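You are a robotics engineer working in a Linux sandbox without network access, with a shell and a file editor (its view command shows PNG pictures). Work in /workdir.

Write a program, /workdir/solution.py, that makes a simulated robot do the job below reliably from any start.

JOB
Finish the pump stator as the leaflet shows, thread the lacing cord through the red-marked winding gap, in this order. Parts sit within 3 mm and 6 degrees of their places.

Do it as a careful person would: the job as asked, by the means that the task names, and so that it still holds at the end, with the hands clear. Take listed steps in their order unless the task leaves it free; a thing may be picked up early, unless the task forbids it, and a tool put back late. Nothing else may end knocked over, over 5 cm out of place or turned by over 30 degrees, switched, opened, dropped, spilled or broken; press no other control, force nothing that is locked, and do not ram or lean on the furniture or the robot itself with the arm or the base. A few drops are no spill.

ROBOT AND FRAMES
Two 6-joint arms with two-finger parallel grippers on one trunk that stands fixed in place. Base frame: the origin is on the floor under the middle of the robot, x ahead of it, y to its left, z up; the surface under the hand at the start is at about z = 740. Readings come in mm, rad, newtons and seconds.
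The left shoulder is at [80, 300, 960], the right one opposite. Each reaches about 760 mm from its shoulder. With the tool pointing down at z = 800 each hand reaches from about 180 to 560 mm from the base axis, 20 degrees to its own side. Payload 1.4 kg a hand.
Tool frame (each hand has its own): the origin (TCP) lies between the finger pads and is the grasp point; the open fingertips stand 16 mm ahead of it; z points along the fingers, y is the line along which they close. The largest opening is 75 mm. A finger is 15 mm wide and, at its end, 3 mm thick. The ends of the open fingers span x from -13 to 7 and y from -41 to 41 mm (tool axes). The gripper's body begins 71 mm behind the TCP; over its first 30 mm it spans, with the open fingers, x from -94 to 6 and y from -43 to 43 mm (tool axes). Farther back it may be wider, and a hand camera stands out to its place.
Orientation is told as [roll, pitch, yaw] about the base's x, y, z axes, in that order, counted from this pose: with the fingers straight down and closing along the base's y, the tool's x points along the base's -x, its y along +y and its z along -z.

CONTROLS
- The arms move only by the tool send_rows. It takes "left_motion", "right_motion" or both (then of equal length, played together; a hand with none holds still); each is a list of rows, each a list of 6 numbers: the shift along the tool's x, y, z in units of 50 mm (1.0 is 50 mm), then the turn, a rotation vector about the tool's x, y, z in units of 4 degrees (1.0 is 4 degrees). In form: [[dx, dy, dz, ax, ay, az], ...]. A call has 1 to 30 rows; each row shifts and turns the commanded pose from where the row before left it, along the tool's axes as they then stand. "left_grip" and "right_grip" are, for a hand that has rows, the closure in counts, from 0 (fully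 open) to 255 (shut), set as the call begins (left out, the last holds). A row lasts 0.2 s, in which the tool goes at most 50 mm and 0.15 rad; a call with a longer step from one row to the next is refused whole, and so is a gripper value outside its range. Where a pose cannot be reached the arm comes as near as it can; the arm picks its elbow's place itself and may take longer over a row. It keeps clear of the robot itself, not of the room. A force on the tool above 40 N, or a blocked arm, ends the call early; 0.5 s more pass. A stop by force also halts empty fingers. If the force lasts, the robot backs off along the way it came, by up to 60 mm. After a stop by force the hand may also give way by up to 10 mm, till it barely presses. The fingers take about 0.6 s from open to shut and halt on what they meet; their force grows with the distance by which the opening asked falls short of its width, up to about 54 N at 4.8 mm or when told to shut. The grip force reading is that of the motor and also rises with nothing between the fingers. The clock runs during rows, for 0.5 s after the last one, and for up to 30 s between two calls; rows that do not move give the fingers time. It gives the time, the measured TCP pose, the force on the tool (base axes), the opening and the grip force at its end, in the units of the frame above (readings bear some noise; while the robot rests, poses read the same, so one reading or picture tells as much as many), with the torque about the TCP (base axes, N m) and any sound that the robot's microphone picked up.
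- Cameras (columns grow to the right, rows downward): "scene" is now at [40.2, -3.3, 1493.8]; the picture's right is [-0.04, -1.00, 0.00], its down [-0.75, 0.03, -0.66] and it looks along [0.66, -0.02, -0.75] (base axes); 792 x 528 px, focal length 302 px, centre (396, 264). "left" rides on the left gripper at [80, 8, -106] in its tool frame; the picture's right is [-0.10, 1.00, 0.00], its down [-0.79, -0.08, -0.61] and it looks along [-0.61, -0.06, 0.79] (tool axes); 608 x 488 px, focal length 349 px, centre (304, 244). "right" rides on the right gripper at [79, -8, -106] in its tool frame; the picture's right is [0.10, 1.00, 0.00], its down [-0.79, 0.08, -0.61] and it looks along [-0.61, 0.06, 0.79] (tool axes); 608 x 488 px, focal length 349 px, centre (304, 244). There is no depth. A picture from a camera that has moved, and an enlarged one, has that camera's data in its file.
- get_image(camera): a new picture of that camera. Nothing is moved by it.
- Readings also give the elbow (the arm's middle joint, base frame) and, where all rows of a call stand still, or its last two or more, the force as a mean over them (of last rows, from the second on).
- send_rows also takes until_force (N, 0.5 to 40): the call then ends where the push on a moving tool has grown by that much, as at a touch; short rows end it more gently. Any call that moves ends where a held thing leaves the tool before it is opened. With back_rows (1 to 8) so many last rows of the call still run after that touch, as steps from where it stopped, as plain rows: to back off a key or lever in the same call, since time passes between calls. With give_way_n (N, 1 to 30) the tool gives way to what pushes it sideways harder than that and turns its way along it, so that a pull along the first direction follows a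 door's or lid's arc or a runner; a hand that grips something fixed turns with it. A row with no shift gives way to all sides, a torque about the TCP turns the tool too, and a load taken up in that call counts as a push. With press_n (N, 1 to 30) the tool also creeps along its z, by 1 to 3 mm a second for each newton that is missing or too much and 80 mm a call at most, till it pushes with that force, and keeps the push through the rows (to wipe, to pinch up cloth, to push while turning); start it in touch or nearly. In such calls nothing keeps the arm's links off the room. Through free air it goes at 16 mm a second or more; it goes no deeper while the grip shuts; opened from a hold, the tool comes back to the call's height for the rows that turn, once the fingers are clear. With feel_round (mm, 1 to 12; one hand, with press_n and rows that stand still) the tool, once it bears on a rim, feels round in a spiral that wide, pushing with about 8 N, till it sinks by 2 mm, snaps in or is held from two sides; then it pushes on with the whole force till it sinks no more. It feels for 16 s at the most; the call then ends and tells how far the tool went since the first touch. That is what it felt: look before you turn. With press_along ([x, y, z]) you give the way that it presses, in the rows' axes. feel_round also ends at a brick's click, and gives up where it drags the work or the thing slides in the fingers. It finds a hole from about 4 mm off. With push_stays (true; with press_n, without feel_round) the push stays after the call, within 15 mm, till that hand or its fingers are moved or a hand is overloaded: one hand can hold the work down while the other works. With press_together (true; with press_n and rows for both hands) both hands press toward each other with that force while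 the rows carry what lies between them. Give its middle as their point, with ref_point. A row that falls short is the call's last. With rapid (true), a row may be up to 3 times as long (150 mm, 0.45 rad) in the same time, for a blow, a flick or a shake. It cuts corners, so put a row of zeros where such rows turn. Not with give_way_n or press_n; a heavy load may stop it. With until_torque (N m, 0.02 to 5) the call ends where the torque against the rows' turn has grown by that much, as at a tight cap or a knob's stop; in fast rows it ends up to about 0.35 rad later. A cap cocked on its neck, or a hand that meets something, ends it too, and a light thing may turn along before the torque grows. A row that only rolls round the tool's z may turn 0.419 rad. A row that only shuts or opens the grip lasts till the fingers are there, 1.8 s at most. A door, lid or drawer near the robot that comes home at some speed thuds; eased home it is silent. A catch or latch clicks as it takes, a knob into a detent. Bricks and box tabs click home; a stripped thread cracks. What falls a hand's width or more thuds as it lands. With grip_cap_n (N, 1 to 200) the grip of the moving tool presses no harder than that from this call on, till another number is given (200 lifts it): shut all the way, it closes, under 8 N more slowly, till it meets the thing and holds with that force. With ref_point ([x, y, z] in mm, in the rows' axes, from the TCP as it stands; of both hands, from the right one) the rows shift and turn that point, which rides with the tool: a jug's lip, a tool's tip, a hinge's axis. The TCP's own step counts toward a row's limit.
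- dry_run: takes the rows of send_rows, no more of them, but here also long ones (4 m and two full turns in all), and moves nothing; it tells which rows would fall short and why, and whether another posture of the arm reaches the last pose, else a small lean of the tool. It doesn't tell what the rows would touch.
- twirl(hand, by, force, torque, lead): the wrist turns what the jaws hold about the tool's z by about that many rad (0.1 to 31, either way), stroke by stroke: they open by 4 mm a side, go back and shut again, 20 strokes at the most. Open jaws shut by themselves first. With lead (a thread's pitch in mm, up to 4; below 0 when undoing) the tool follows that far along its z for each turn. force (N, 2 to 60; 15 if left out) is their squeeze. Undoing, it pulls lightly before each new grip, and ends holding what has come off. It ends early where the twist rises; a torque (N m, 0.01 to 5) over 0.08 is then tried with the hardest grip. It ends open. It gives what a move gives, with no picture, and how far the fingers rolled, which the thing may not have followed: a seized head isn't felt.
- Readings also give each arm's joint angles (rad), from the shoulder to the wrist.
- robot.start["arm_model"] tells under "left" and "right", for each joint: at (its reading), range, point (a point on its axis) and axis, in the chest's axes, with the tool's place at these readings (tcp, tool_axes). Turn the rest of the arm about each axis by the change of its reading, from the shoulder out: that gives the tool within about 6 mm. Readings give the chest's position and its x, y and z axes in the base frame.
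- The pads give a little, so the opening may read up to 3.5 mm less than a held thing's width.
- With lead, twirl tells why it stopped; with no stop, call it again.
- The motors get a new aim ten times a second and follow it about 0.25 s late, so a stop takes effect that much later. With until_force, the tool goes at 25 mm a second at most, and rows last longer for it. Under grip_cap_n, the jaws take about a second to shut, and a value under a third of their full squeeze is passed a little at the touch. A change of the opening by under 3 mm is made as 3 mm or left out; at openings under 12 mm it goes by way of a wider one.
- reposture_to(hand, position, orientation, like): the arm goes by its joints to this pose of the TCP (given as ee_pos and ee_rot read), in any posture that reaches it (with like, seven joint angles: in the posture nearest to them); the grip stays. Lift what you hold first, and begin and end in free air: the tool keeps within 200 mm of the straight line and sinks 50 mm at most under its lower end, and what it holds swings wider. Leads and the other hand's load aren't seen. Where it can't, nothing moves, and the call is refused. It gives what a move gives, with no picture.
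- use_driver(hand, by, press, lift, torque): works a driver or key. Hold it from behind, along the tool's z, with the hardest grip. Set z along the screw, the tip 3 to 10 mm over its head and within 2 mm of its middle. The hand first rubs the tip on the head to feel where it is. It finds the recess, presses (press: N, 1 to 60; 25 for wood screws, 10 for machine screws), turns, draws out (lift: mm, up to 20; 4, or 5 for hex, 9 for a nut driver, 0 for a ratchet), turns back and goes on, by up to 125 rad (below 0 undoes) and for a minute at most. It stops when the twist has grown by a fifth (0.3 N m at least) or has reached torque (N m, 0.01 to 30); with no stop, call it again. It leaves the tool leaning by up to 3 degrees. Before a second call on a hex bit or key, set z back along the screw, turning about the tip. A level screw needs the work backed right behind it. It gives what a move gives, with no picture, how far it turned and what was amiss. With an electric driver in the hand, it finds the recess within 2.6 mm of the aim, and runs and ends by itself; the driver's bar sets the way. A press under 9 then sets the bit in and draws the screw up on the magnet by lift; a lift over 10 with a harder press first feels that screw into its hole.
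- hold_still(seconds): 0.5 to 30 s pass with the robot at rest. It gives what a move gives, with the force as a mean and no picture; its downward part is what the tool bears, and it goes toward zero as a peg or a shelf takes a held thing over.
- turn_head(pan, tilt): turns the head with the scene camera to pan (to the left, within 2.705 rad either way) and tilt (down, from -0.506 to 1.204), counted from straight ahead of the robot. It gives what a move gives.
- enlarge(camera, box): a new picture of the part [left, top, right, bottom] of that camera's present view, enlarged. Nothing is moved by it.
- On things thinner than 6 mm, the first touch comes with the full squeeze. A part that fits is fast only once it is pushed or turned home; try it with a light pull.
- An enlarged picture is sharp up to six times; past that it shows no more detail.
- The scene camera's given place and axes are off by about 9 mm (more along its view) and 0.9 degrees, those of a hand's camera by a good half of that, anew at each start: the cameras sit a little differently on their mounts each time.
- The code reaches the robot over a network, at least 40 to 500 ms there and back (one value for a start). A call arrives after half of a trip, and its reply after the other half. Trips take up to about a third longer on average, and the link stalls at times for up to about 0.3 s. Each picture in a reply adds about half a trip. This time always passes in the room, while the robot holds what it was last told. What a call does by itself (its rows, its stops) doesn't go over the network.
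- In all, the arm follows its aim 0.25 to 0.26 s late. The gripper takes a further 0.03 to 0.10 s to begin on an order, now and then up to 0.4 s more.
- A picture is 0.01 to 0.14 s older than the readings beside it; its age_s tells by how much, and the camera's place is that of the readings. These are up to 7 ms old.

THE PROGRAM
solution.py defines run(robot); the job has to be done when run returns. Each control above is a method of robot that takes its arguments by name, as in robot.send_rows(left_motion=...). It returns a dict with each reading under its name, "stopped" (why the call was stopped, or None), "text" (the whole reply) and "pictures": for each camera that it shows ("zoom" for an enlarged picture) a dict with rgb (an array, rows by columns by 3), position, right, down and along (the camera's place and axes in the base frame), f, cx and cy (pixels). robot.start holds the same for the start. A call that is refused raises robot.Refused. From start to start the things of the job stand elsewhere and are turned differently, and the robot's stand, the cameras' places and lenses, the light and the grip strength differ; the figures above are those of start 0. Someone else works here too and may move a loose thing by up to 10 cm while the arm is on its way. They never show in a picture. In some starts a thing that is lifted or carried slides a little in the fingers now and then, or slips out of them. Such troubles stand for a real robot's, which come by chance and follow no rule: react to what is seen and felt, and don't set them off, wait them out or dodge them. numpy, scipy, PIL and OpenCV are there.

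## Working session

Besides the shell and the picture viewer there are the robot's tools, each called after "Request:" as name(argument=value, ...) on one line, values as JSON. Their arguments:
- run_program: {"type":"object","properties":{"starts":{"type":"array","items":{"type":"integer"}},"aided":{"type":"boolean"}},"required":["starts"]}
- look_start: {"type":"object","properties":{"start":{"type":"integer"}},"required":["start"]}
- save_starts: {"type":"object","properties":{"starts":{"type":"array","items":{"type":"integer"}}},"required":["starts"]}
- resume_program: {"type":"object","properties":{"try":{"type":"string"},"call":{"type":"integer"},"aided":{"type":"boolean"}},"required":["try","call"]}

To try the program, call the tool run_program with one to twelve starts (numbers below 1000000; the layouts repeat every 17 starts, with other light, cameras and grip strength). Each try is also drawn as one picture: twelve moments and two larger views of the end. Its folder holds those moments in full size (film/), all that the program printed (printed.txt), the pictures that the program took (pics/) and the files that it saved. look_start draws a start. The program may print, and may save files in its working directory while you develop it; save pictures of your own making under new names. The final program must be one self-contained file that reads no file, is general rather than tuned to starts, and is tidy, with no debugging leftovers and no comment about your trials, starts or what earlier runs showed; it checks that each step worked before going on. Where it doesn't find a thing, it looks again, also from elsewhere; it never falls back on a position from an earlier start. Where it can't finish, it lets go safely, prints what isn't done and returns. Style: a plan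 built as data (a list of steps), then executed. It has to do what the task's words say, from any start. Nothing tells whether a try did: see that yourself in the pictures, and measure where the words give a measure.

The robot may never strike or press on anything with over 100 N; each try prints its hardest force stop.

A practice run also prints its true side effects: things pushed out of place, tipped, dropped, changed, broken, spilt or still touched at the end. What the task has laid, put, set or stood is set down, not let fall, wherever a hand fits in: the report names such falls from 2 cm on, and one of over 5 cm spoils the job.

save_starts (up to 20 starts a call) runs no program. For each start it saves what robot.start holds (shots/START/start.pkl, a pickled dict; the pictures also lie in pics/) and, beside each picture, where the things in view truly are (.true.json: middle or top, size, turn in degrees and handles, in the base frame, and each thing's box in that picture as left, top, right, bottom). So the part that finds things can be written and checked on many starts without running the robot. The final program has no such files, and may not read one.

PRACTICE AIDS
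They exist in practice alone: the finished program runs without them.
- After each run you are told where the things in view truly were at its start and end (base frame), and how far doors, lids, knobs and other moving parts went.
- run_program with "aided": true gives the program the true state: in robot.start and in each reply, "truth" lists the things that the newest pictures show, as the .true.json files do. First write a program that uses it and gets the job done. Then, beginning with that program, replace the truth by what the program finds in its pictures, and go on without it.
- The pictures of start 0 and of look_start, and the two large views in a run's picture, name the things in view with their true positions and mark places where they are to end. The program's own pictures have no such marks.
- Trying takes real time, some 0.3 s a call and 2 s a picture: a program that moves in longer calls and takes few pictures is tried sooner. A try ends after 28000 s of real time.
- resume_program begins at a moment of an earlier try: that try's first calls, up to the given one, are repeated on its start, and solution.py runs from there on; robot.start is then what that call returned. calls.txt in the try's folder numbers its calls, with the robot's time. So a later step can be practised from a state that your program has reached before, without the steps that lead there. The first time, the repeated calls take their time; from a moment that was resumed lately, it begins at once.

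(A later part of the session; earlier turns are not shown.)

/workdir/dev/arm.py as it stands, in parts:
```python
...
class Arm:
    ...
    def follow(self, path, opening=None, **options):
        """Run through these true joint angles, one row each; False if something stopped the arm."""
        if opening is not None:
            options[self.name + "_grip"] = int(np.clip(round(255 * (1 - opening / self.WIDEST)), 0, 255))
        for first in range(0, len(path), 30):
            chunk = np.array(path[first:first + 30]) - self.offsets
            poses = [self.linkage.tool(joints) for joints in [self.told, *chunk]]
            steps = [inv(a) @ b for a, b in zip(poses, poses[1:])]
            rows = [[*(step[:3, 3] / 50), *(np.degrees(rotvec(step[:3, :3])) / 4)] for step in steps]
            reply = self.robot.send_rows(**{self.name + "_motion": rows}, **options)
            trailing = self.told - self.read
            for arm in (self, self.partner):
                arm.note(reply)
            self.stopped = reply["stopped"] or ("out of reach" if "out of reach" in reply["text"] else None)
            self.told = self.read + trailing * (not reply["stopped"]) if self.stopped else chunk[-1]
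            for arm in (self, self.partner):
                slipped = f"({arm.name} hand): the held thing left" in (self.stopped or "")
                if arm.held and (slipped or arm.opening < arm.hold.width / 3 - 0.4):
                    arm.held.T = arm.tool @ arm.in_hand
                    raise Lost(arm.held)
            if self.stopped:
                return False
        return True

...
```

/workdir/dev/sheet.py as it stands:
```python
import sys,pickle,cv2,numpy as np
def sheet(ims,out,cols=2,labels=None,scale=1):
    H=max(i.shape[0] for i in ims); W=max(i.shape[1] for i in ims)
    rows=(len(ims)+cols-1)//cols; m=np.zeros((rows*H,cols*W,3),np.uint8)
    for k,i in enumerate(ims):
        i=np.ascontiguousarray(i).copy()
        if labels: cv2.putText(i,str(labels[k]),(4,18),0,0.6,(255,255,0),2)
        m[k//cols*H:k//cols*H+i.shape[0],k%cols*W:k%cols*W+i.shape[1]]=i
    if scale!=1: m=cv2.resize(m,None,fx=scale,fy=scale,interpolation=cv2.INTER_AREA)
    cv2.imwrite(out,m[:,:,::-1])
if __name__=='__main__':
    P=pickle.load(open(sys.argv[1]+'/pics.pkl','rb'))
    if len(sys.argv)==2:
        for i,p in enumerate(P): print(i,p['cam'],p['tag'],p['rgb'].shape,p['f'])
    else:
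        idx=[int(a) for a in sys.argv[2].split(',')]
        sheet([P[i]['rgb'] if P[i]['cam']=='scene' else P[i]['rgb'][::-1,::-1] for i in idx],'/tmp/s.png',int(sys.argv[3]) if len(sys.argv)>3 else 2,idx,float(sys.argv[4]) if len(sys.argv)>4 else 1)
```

View /tmp/s1.png

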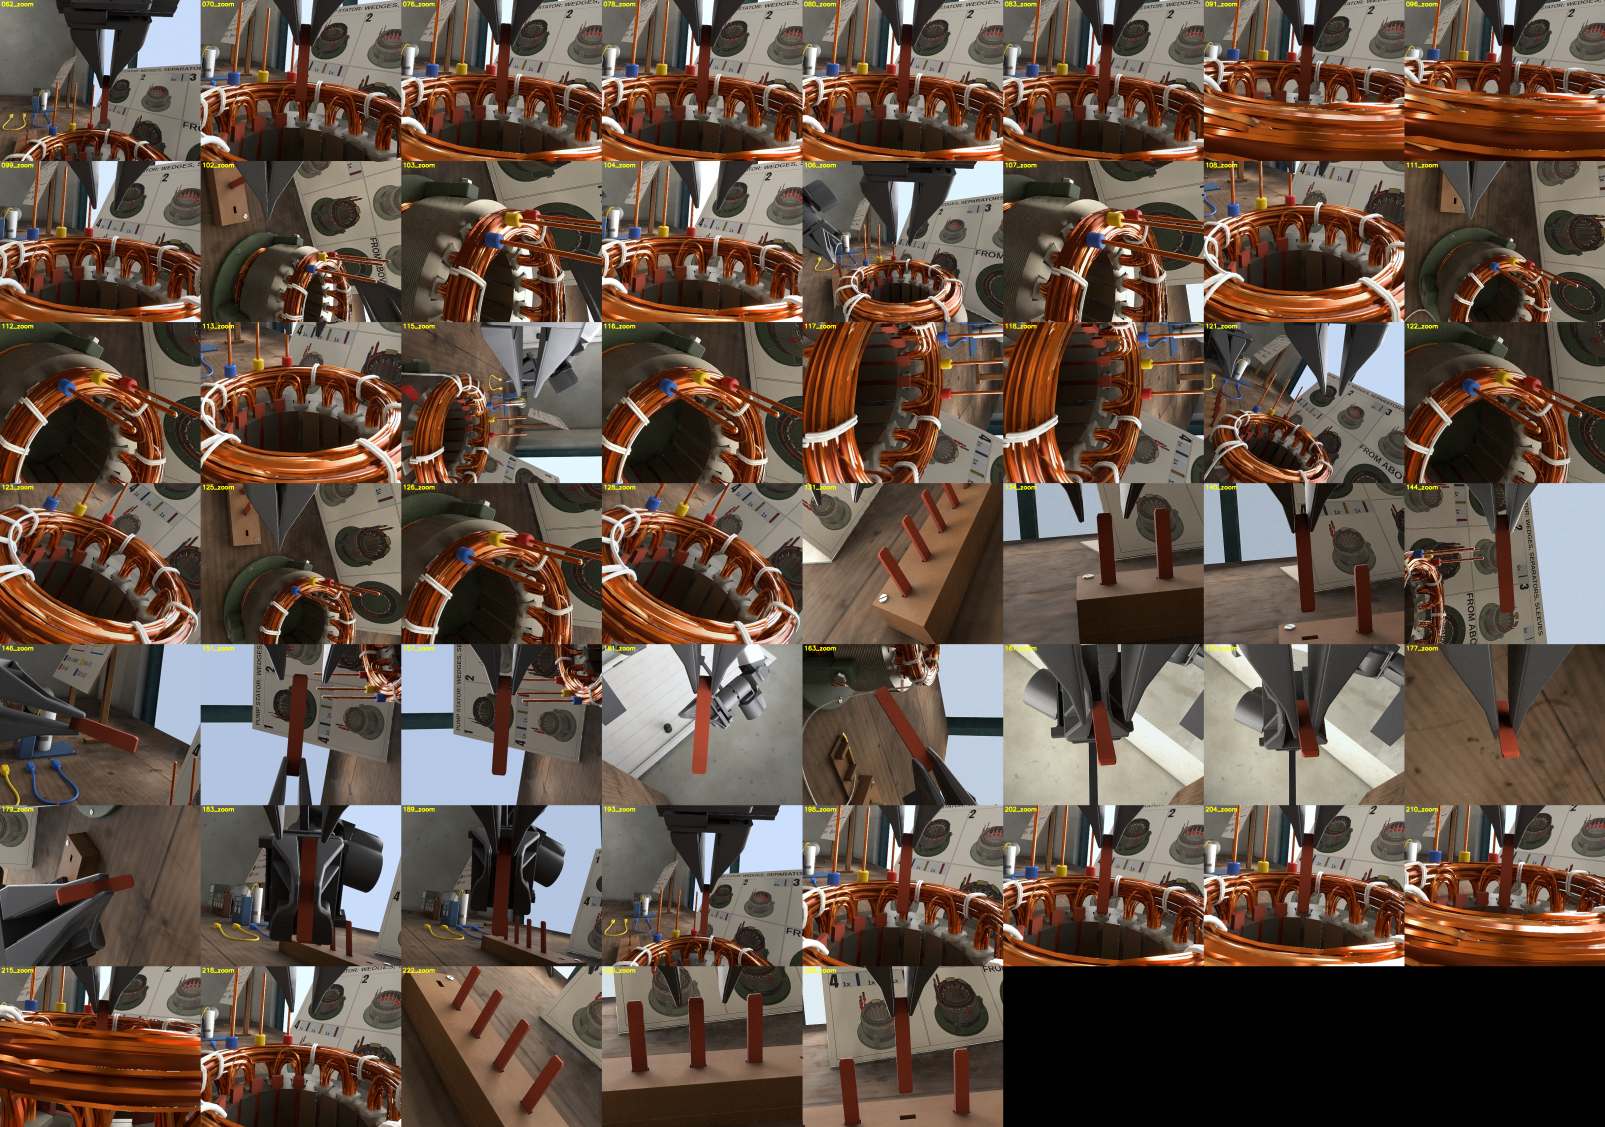

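View /tmp/s2.png

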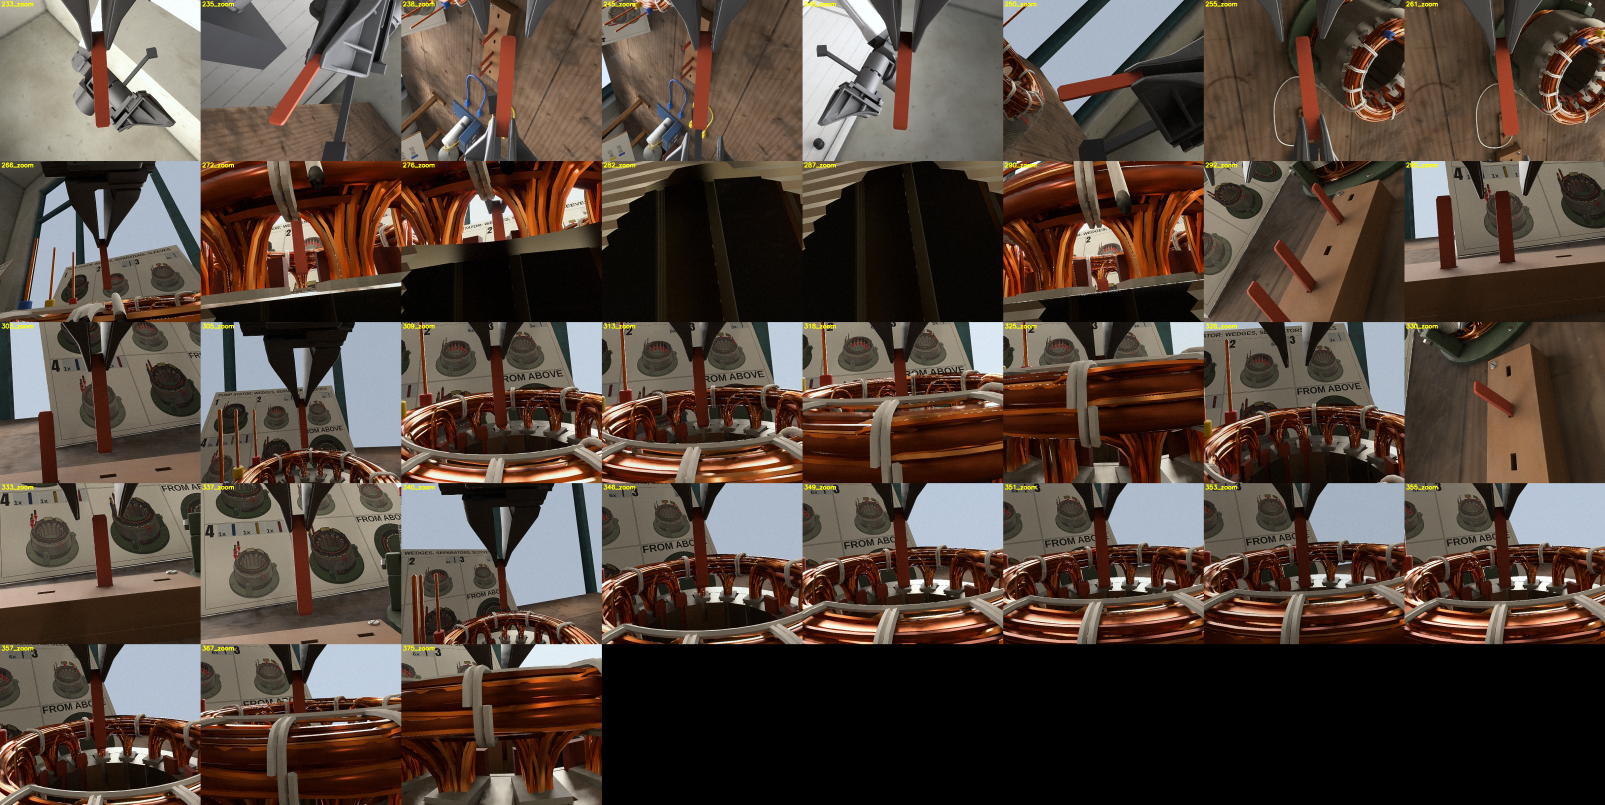

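```bash
cd /workdir/dev; cat > /tmp/z.py <<'E'
import cv2,numpy as np
from sheet import sheet
R='/workdir/runs/043_start173/pics/'
ims=[];N=(70,76,83,91,96,99)
for n in N:
    i=cv2.imread(R+f'{n:03d}_zoom.png')[::-1,::-1,::-1]
    c=(255*(i[40:400,180:440]/255.)**0.6).astype(np.uint8)
    ims.append(cv2.resize(c,None,fx=2.2,fy=2.2,interpolation=cv2.INTER_CUBIC))
sheet(ims,'/tmp/s.png',3,N)
E
./py /tmp/z.py; sed -n 40,100p ../runs/043_start173/calls.txt | tr '\n' ';' | sed 's/ s / /g; s/send_rows/S/g; s/enlarge/E/g'; cat drive.py; cat drive.json; cat devlog.py
```

```text
40 121.3 S;41 122.9 S;42 125.3 S;43 128.1 S;44 128.4 E;45 134.3 S;46 134.7 E;47 137.4 S;48 138.8 S;49 140.2 S;50 141.6 S;51 143.1 S;52 144.5 S;53 144.8 E;54 147.4 S;55 148.9 S;56 150.2 S;57 151.7 S;58 152.0 E;59 154.8 S;60 155.1 E;61 157.9 S;62 158.2 E;63 161.0 S;64 161.3 E;65 163.9 S;66 165.4 S;67 166.8 S;68 168.2 S;69 169.7 S;70 171.1 S;71 171.4 E;72 173.8 S;73 175.3 S;74 176.7 S;75 176.9 E;76 179.7 S;77 182.6 S;78 182.8 E;79 189.6 S;80 190.1 E;81 191.5 E;82 192.3 E;83 194.9 S;84 195.2 E;85 196.7 E;86 197.4 E;87 201.2 S;88 201.5 E;89 203.1 E;90 203.8 E;91 209.0 S;92 209.3 E;93 210.8 E;94 211.5 E;95 212.2 E;96 216.7 S;97 217.0 E;98 218.4 E;99 219.1 E;100 222.4 S;"""development driver: runs job.plan with logging, checkpoints, step choice and resuming (see drive.json)"""
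import devlog,traceback,os,json,builtins,resource
builtins.traceback=traceback
from job import *
def run(robot):
    start=os.getcwd().split('start')[-1].split('_')[0]
    conf=json.load(open('/workdir/dev/drive.json')); conf={**conf.get('all',{}),**conf.get(start,{})}
    robot=devlog.Spy(robot); devlog.STATE['limit']=conf.get('limit',7000)
    try:
        if 'resume' in conf:
            job=devlog.restore(robot,*conf['resume'],Job)
        else:
            job=Job(robot); job.steps=plan(job); job.index=0
        if 'before' in conf: exec(conf['before'])
        while job.index<len(job.steps):
            step=job.steps[job.index]
            if job.index not in conf.get('skip',[]) and job.index<conf.get('stop',99):
                log('=====',job.index,step.name,'cpu',round(__import__('time').process_time()),'MB',resource.getrusage(resource.RUSAGE_SELF).ru_maxrss//1024)
                checkpoint(job,f'step {job.index}')
                if str(job.index) in conf.get('at',{}): exec(conf['at'][str(job.index)],{**globals(),'job':job,'step':step})
                trouble=job.attempt(step)
                if trouble:
                    log('GAVE UP',step.name,trouble); print('gave up',step.name,trouble)
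                    job.give_up(trouble)
                    if job.index<5 or job.index>16 or conf.get('halt'): break
            job.index+=1
        if 'after' in conf: exec(conf['after'])
        log('end',view=job.photo(None,np.array([-40,0,-20.]),260)); log_truth('ALL')
    except Exception:
        log(traceback.format_exc()); print('exception')
{"all":{"limit":9000}}
"""development logging: log() prints to log.txt and keeps overlays"""
import builtins,time,os,pickle,cv2,numpy as np
import vision
np.set_printoptions(precision=2,suppress=True,linewidth=200)
T0=time.time(); N=[0]; STATE={'calls':0}
def fmt(a):
    if isinstance(a,(float,np.floating)): return f'{a:.2f}'
    if isinstance(a,np.ndarray) and a.shape==(6,) and STATE.get('deg',True): return str(np.r_[a[:3],np.degrees(a[3:])])
    return str(a).replace('np.float64','').replace('np.float32','').replace('array','')
def overlay(view,items):
    im=view.rgb.copy()
    for shape,T in items:
        e=vision.seen_edges(shape,T,view)
        if len(e)==0: continue
        e=vision.moved(T,e); px,n,_=vision.image_edges(view,e); off,st=vision.seek_edges(view,e,2.5)
        for p,o,s in zip(px,off,st):
            cv2.circle(im,(int(round(p[0])),int(round(p[1]))),1,(0,255,0) if s>0.2 and abs(o)<1.2 else (255,0,255),-1)
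    return im[::-1,::-1] if view.size[0]<700 else im
def log(*a,view=None,items=()):
    tag=''
    if view is not None and not STATE.get('offline'):
        os.makedirs('ov',exist_ok=True); N[0]+=1; tag=f'[ov{N[0]}]'
        cv2.imwrite(f'ov/{N[0]:03d}.jpg',overlay(view,items)[:,:,::-1])
        pickle.dump(dict(png=cv2.imencode('.png',view.rgb)[1],f=view.f,centre=view.centre,T=view.T,items=[(type(s).__name__,T) for s,T in items]),open(f'ov/{N[0]:03d}.pkl','wb'))
    line=f"{time.time()-T0:5.0f} c{STATE.get('calls',0)} t{STATE.get('time',0):.0f} "+' '.join(fmt(x) for x in a)+' '+tag
    if STATE.get('offline'): print(line)
    else:
        with open('log.txt','a') as f: f.write(line+'\n')
builtins.log=log
class Spy:
    """counts calls, keeps the truth"""
    def __init__(s,robot):
        s.r=robot; s.start=robot.start; s.Refused=robot.Refused; s.truth=robot.start.get('truth')
        log('wall clock',time.time())
    def __getattr__(s,name):
        def call(**k):
            if time.time()-T0>STATE.get('limit',1e9) or os.path.exists('STOP') or os.path.exists('/workdir/dev/STOP'): raise RuntimeError('time limit')
            r=getattr(s.r,name)(**k); STATE['calls']=STATE.get('calls',0)+1
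            if 'time' in r: STATE['time']=r['time']
            if r.get('truth'): s.truth=STATE['truth']=r['truth']
            if r.get('stopped'): log('STOPPED',r['stopped'])
            snd=[l for l in r.get('text','').split('\n') if 'sound' in l or 'heard' in l or 'short' in l]
            if snd: log('TEXT',snd)
            return r
        return call
import copy
def checkpoint(b,tag=''):
    """save the program's state beside the number of calls made"""
    if STATE.get('offline'): return
    holders=[b]+b.arms; robot=b.robot
    for h in holders: h.robot=None
    try:
        os.makedirs('cp',exist_ok=True); pickle.dump(b,open(f"cp/{STATE['calls']}.pkl",'wb'))
    finally:
        for h in holders: h.robot=robot
    log('CHECKPOINT',STATE['calls'],tag)
builtins.checkpoint=checkpoint
def restore(robot,run,call,cls=None):
    b=pickle.load(open(f'/workdir/runs/{run}/cp/{call}.pkl','rb')); STATE['calls']=call
    if cls: b.__class__=cls
    for h in [b]+b.arms: h.robot=robot
    for a in b.arms:
        if not hasattr(a,'untrimmed'): a.untrimmed=None
        if not hasattr(a,'expected'): a.expected=a.in_hand
    if isinstance(b.racks,list):
        import shapes; r=b.racks; b.racks={shapes.Sleeve:r[:3],shapes.Separator:r[3:6]+r[12:],shapes.Wedge:r[6:12]}
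    for p in b.parts: p.__dict__={**type(p)(p.T).__dict__,**p.__dict__}
    for st in getattr(b,'steps',[]):
        for a in st.arguments:
            if type(a).__name__=='Gap': a.__dict__.update(type(a)().__dict__)
    return b
def load(run,k):
    d=pickle.load(open(f'/workdir/runs/{run}/ov/{k:03d}.pkl','rb'))
    rgb=cv2.imdecode(d['png'],1); T=d['T']
    v=vision.View(dict(rgb=rgb,f=d['f'],cx=d['centre'][0]+.5,cy=d['centre'][1]+.5,right=T[:3,0],down=T[:3,1],along=T[:3,2],position=T[:3,3]))
    v.items=d['items']; return v

LAY=[(600,50),(550,50),(550,0),(600,0),(550,100),(500,150),(550,-50),(600,-50)]
SOF={0:0,1:1,4:1,5:1,9:1,13:1,15:1,2:2,3:3,8:3,14:3,6:4,12:4,7:5,16:5,10:6,11:7}
def log_truth(name):
    if STATE.get('offline'): return
    S=np.r_[LAY[SOF[int(os.getcwd().split('start')[-1].split('_')[0])%17]],840]-5
    out=[]
    for t in STATE.get('truth',[]) if isinstance(STATE.get('truth',[]),list) else STATE['truth']['things']:
        kind=t['name'].split()[-1]
        if kind in('wedge','separator','sleeve','bodkin') and (name=='ALL' or kind==name.split()[-1]):
            c=np.array(t['centre'])-S; r=np.hypot(*c[:2])
            if r<100: out.append(f"{t['name'][:1]}{kind[:2]} a{np.degrees(np.arctan2(c[1],c[0])):.1f} r{r:.1f} z{c[2]:.0f} t{t['tilt']} y{t['yaw']:.0f}")
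            elif kind=='bodkin' or t['tilt']>8: out.append(f"{t['name']} {c} t{t['tilt']} y{t['yaw']:.0f}")
    log('TRUTH',' | '.join(out))
builtins.log_truth=log_truth
```

View /tmp/s.png

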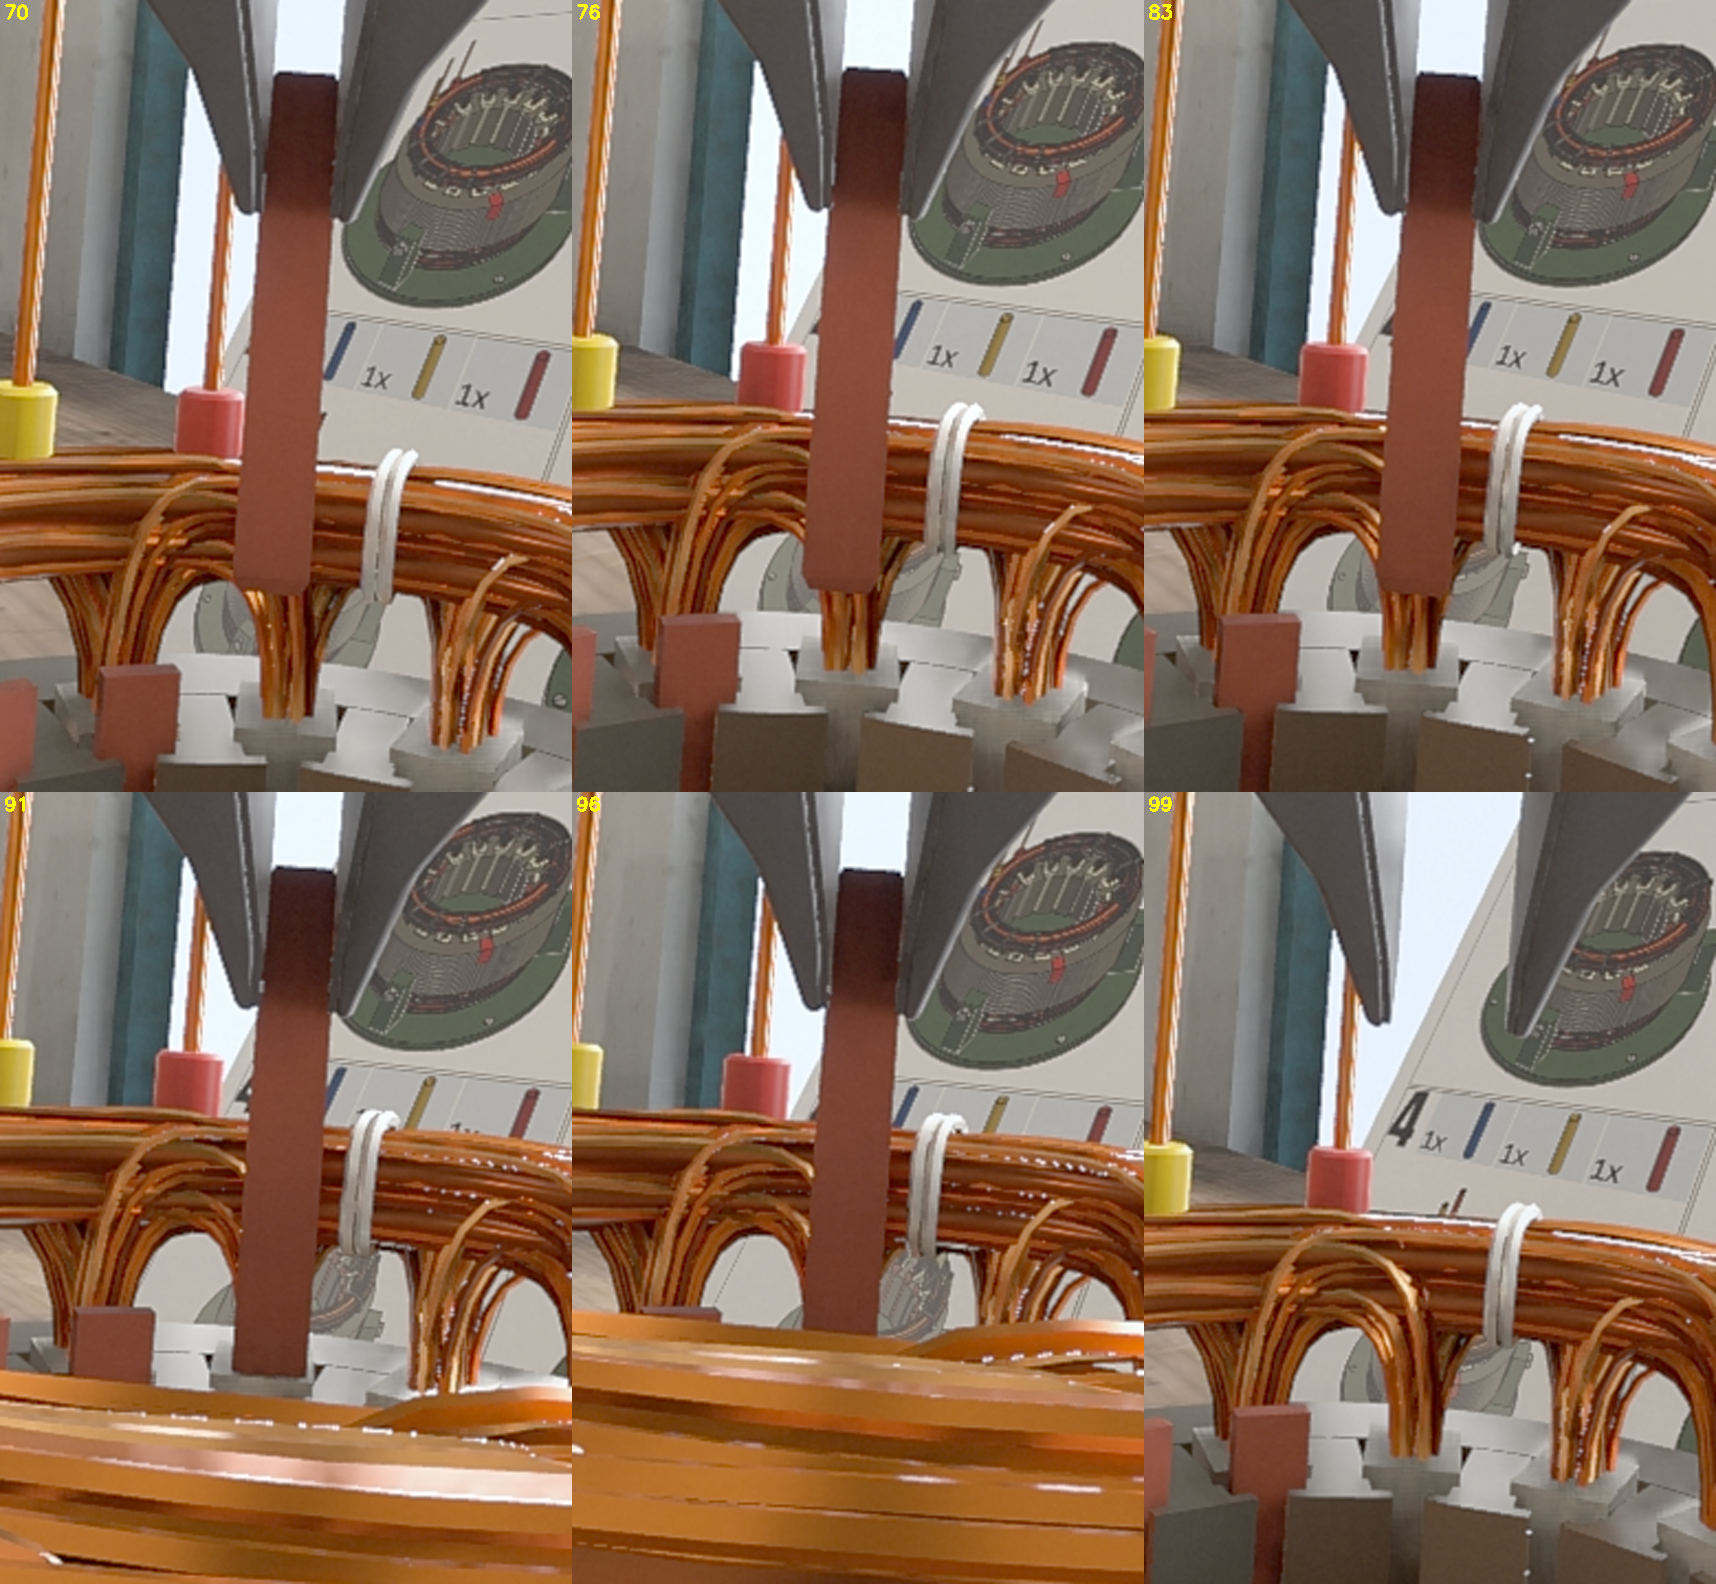

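```bash
cd /workdir; cmp solution.py dev/bak/final_042.py && echo same; for s in 174 175 176 177 178 179 180 181 182 183 185; do du -sh runs/043_start$s/pics; done | tr '\n' ' '; printf "import sys\nsys.path.insert(0,'/workdir/dev')\nfrom drive import run\n" > solution.py; echo '{"all":{"limit":9000,"stop":6}}' > dev/drive.json; cat dev/arm.py
```

```text
same
105M	runs/043_start174/pics 108M	runs/043_start175/pics 132M	runs/043_start176/pics 109M	runs/043_start177/pics 96M	runs/043_start178/pics 83M	runs/043_start179/pics 96M	runs/043_start180/pics 108M	runs/043_start181/pics 87M	runs/043_start182/pics 106M	runs/043_start183/pics 89M	runs/043_start185/pics from body import *

# ---------------------------------------------------------------- moving an arm


class Trouble(Exception):
    """A step did not work out."""


class Unreachable(Trouble):
    """An arm can't get to where it is wanted; nothing has moved."""


class Lost(Trouble):
    """A part is not where it should be."""

    def __init__(self, part):
        super().__init__(f"the {part.NAME} is not where it should be")
        self.part = part


class Arm:
    """An arm's readings, the joint angles it was last told, and what is known of its errors."""

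    WIDEST = 75.0
    PLAY = np.radians([0.1, 0.06, 0.06, 0.12, 0.18, 0.2])

    def __init__(self, robot, name):
        self.robot, self.name = robot, name
        first, shoulder = np.add(robot.start["arm_model"][name]["point"][:2], robot.start["chest position"])
        self.on_base = Linkage(shift(first[0], first[1], shoulder[2]))
        self.linkage = Linkage(self.on_base.root)
        self.gripper = Gripper(np.sign(first[1]))
        self.offsets, self.untrimmed = np.zeros(6), None
        self.note(robot.start)
        self.told = self.read.copy()
        picture = robot.start["pictures"][name]
        self.mount = inv(self.tool) @ View(picture).told
        self.lens = picture["f"], np.array(picture["rgb"].shape[1::-1])
        self.held = self.hold = self.in_hand = self.expected = self.partner = self.stopped = None

    def note(self, reply):
        R = Rotation.from_euler("xyz", reply[self.name + "_ee_rot"]).as_matrix() @ POINTING_DOWN
        self.read = self.on_base.solve(pose(R, reply[self.name + "_ee_pos"]))[0]
        self.opening = reply[self.name + "_opening"]
        self.force = np.array(reply.get(self.name + "_mean force", reply[self.name + "_wrist_force"]))

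    @property
    def joints(self):
        return self.read + self.offsets

    @property
    def tool(self):
        return self.linkage.tool(self.joints)

    @property
    def aim(self):
        """Where the tool would be if the joints did just as they were told."""
        return self.linkage.tool(self.told + self.offsets)

    @property
    def lag(self):
        return twist_to(self.tool, self.aim)[:3]

    @property
    def camera(self):
        return self.tool @ self.mount

    def joints_for(self, T):
        return self.linkage.solve(T)[0]

    def spare(self, T):
        return self.linkage.spare(T, self.offsets)

    def limbs(self, joints):
        frames = self.linkage.frames(joints)
        elbow, wrist, hand = (frames[k][:3, 3] for k in (2, 3, 4))
        return frames[-1], [(elbow, wrist, 38), (wrist, hand, 52)]

    def balls(self, joints, opening, carrying=True):
        """The tool's pose, and rows of centre and radius that cover forearm, hand and load."""
        T, limbs = self.limbs(joints)
        hand = self.gripper.balls(opening)
        rows = [np.c_[apply(T, hand[:, :3]), hand[:, 3]]]
        rows += [np.insert(line(a, b, 25), 3, radius, 1) for a, b, radius in limbs]
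        if self.held and carrying:
            rows.append(np.insert(apply(T @ self.in_hand, self.held.spots), 3, 0, 1))
        return T, np.vstack(rows)

    def distance(self, points, joints, opening):
        T, limbs = self.limbs(joints)
        found = np.min([rod_distance(points, *limb) for limb in limbs], 0)
        local = apply(inv(T), points)
        rough = np.linalg.norm(local - (0, 0, -70), axis=1) - 140
        near = rough < 30
        rough[near] = self.gripper.distance(local[near], opening)
        return np.minimum(found, rough)

    def follow(self, path, opening=None, **options):
        """Run through these true joint angles, one row each; False if something stopped the arm."""
        if opening is not None:
            options[self.name + "_grip"] = int(np.clip(round(255 * (1 - opening / self.WIDEST)), 0, 255))
        for first in range(0, len(path), 30):
            chunk = np.array(path[first:first + 30]) - self.offsets
            poses = [self.linkage.tool(joints) for joints in [self.told, *chunk]]
            steps = [inv(a) @ b for a, b in zip(poses, poses[1:])]
            rows = [[*(step[:3, 3] / 50), *(np.degrees(rotvec(step[:3, :3])) / 4)] for step in steps]
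            reply = self.robot.send_rows(**{self.name + "_motion": rows}, **options)
            trailing = self.told - self.read
            for arm in (self, self.partner):
                arm.note(reply)
            self.stopped = reply["stopped"] or ("out of reach" if "out of reach" in reply["text"] else None)
            self.told = self.read + trailing * (not reply["stopped"]) if self.stopped else chunk[-1]
            for arm in (self, self.partner):
                slipped = f"({arm.name} hand): the held thing left" in (self.stopped or "")
                if arm.held and (slipped or arm.opening < arm.hold.width / 3 - 0.4):
                    arm.held.T = arm.tool @ arm.in_hand
                    raise Lost(arm.held)
            if self.stopped:
                return False
        return True

    def swing(self, start, goal, step=36.0):
        """Joint angles on the straight way between two postures, a row apart."""
        samples = [self.linkage.tool(joints) for joints in np.linspace(start, goal, 6)]
        gaps = np.array([apart(a, b) for a, b in zip(samples, samples[1:])])
        rows = 5 * max((gaps / (step, min(step / 5, 7.5))).max(), np.abs(goal - start).max() / 5 / 0.14)
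        return list(np.linspace(start, goal, int(rows) + 2)[1:])

    def straight(self, start, goal, step=12.0):
        """Joint angles on the straight way between two tool poses."""
        distance, angle = apart(start, goal)
        rows = int(max(distance / step, angle / min(step / 2, 7))) + 1
        twist = twist_to(start, goal)
        return [self.joints_for(nudged(start, twist * (k + 1) / rows)) for k in range(rows)]

    def glide(self, goal, step=12.0, pause=3, **options):
        path = self.straight(self.aim, goal, step)
        return self.follow(path + path[-1:] * pause, **options)

    def rest(self, rows=1, **options):
        return self.follow([self.told + self.offsets] * rows, **options)

    @property
    def trimmed(self):
        return self.untrimmed is not None

    def trim(self, T):
        """Correct the arm's place by T, for the neighbourhood of this posture."""
        if not self.trimmed:
            self.untrimmed = self.linkage.root
        self.linkage.root = squared(T @ self.linkage.root)

    def untrim(self):
        if self.trimmed:
            self.linkage.root, self.untrimmed = self.untrimmed, None

    def keep(self, part, hold):
        self.held, self.hold = part, hold
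        self.in_hand = self.expected = inv(hold.T)

    def let_go(self, gape):
        self.held = None
        self.rest(4, opening=self.hold.width + gape)

    def sensitivity(self, point):
        """How a pose seen at this point shifts with each joint's offset and with the camera's mount."""
        frames = self.linkage.frames(self.joints)
        columns = []
        for T, axis in zip(frames, self.linkage.AXES):
            axis = T[:3, :3] @ axis
            columns.append(np.r_[np.cross(axis, point - T[:3, 3]), axis])
        return np.hstack([np.array(columns).T, leverage(frames[-1], point)])


class Calibration:
    """A Kalman filter over the robot's place at the stator, its joint offsets and its camera mounts."""

    def __init__(self, arms):
        self.slices = {arm: slice(6 + 12 * k, 18 + 12 * k) for k, arm in enumerate(arms)}
        each = np.r_[np.radians([1.0, 1.0, 1.0, 2.5, 2.5, 2.5]), spread(6, 0.5)]
        self.P = np.diag(np.r_[12, 12, 3, np.radians([0.01, 0.01, 1.0]), each, each] ** 2)

    def move_base(self, T):
        for arm in self.slices:
            arm.linkage.root = T @ arm.linkage.root
            if arm.trimmed:
                arm.untrimmed = T @ arm.untrimmed

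    def set_mount(self, arm, mount, covariance):
        arm.mount = mount
        block = slice(self.slices[arm].start + 6, self.slices[arm].stop)
        self.P[block, block] = covariance + np.diag(spread(0.3, 0.05) ** 2)

    def model(self, arm, point):
        H = np.zeros((6, len(self.P)))
        H[:, self.slices[arm]] = arm.sensitivity(point)
        H[:, :6] = np.eye(6)
        H[:3, 3:6] = -cross_matrix(point)
        play = H[:, self.slices[arm]][:, :6] * arm.PLAY
        return H, play @ play.T + np.diag(spread(0.5, 0.1) ** 2)

    def doubt(self, arm, point):
        """The covariance of where this arm's camera would see a pose that is fixed to the bench."""
        H, noise = self.model(arm, point)
        return H @ self.P @ H.T + noise

    def learn(self, arm, seen, covariance):
        """Take in a sighting of the stator, given in the camera's frame."""
        total = np.zeros(len(self.P))
        for _ in range(3):
            found = arm.camera @ seen
            H, noise = self.model(arm, found[:3, 3])
            gain = self.P @ H.T @ np.linalg.inv(H @ self.P @ H.T + noise + 4 * covariance)
            change = gain @ (twist_to(found, HERE) + H @ total) - total
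            total += change
            self.move_base(nudged(HERE, change[:6]))
            for each, block in self.slices.items():
                each.offsets = each.offsets + change[block][:6]
                each.mount = nudged(HERE, change[block][6:]) @ each.mount
        self.P = (np.eye(len(self.P)) - gain @ H) @ self.P
        joints = np.arange(6) + self.slices[arm].start
        self.P[joints, joints] += (0.3 * arm.PLAY) ** 2
```

Request:
run_program(starts=[173], aided=true)

```text
start 173: the program ran to its end; ended at 187 s after 80 calls; force stops 0; side effects: none; picture: runs/044_start173/film.png
truly, at the start (base frame, mm): slot wedge middle [546.0, 315.0, 779.0], turned -90.0 degrees; slot wedge middle [546.0, 279.0, 779.0], turned -90.0 degrees; slot wedge middle [546.0, 243.0, 779.0], turned -90.0 degrees; slot wedge middle [546.0, 207.0, 779.0], turned -90.0 degrees; slot wedge middle [546.0, 171.0, 779.0], turned -90.0 degrees; slot wedge middle [546.0, 135.0, 779.0], turned -90.0 degrees; phase separator middle [525.0, -250.0, 766.0], turned -90.0 degrees; phase separator middle [525.0, -298.0, 766.0], turned -90.0 degrees; phase separator middle [525.0, -346.0, 766.0], turned -90.0 degrees; red lead sleeve middle [525.0, -432.0, 782.0], turned -90.0 degrees; yellow lead sleeve middle [525.0, -469.0, 782.0], turned -90.0 degrees; blue lead sleeve middle [525.0, -395.0, 782.0], turned -90.0 degrees; lacing cord middle [503.0, -104.0, 772.0]; red-marked winding gap top [554.0, -46.0, 843.0], turned -45.0 degrees; yellow patch lead middle [500.0, 499.0, 743.0]; blue patch lead middle [600.0, 499.0, 743.0]
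truly, at the end (base frame, mm): slot wedge middle [546.0, 315.0, 779.0], turned -90.0 degrees; slot wedge middle [546.0, 279.0, 779.0], turned -90.0 degrees; slot wedge middle [546.0, 243.0, 779.0], turned -90.0 degrees; slot wedge middle [546.0, 207.0, 779.0], turned -90.0 degrees; slot wedge middle [546.0, 171.0, 779.0], turned -90.0 degrees; slot wedge middle [619.0, 32.0, 813.0], turned -34.0 degrees; phase separator middle [525.0, -250.0, 766.0], turned -90.0 degrees; lacing cord middle [503.0, -104.0, 772.0]; red-marked winding gap top [554.0, -46.0, 843.0], turned -45.0 degrees; lacing bodkin middle [539.0, -152.0, 746.0], turned -94.0 degrees; pump stator leaflet middle [849.0, 106.0, 873.0], turned -77.0 degrees; yellow patch lead middle [500.0, 499.0, 743.0]; yellow plug middle [474.0, 610.0, 746.0], turned 0.0 degrees; yellow plug middle [526.0, 610.0, 746.0], turned 0.0 degrees; blue patch lead middle [600.0, 499.0, 743.0]; blue plug middle [574.0, 610.0, 746.0], turned 0.0 degrees
```

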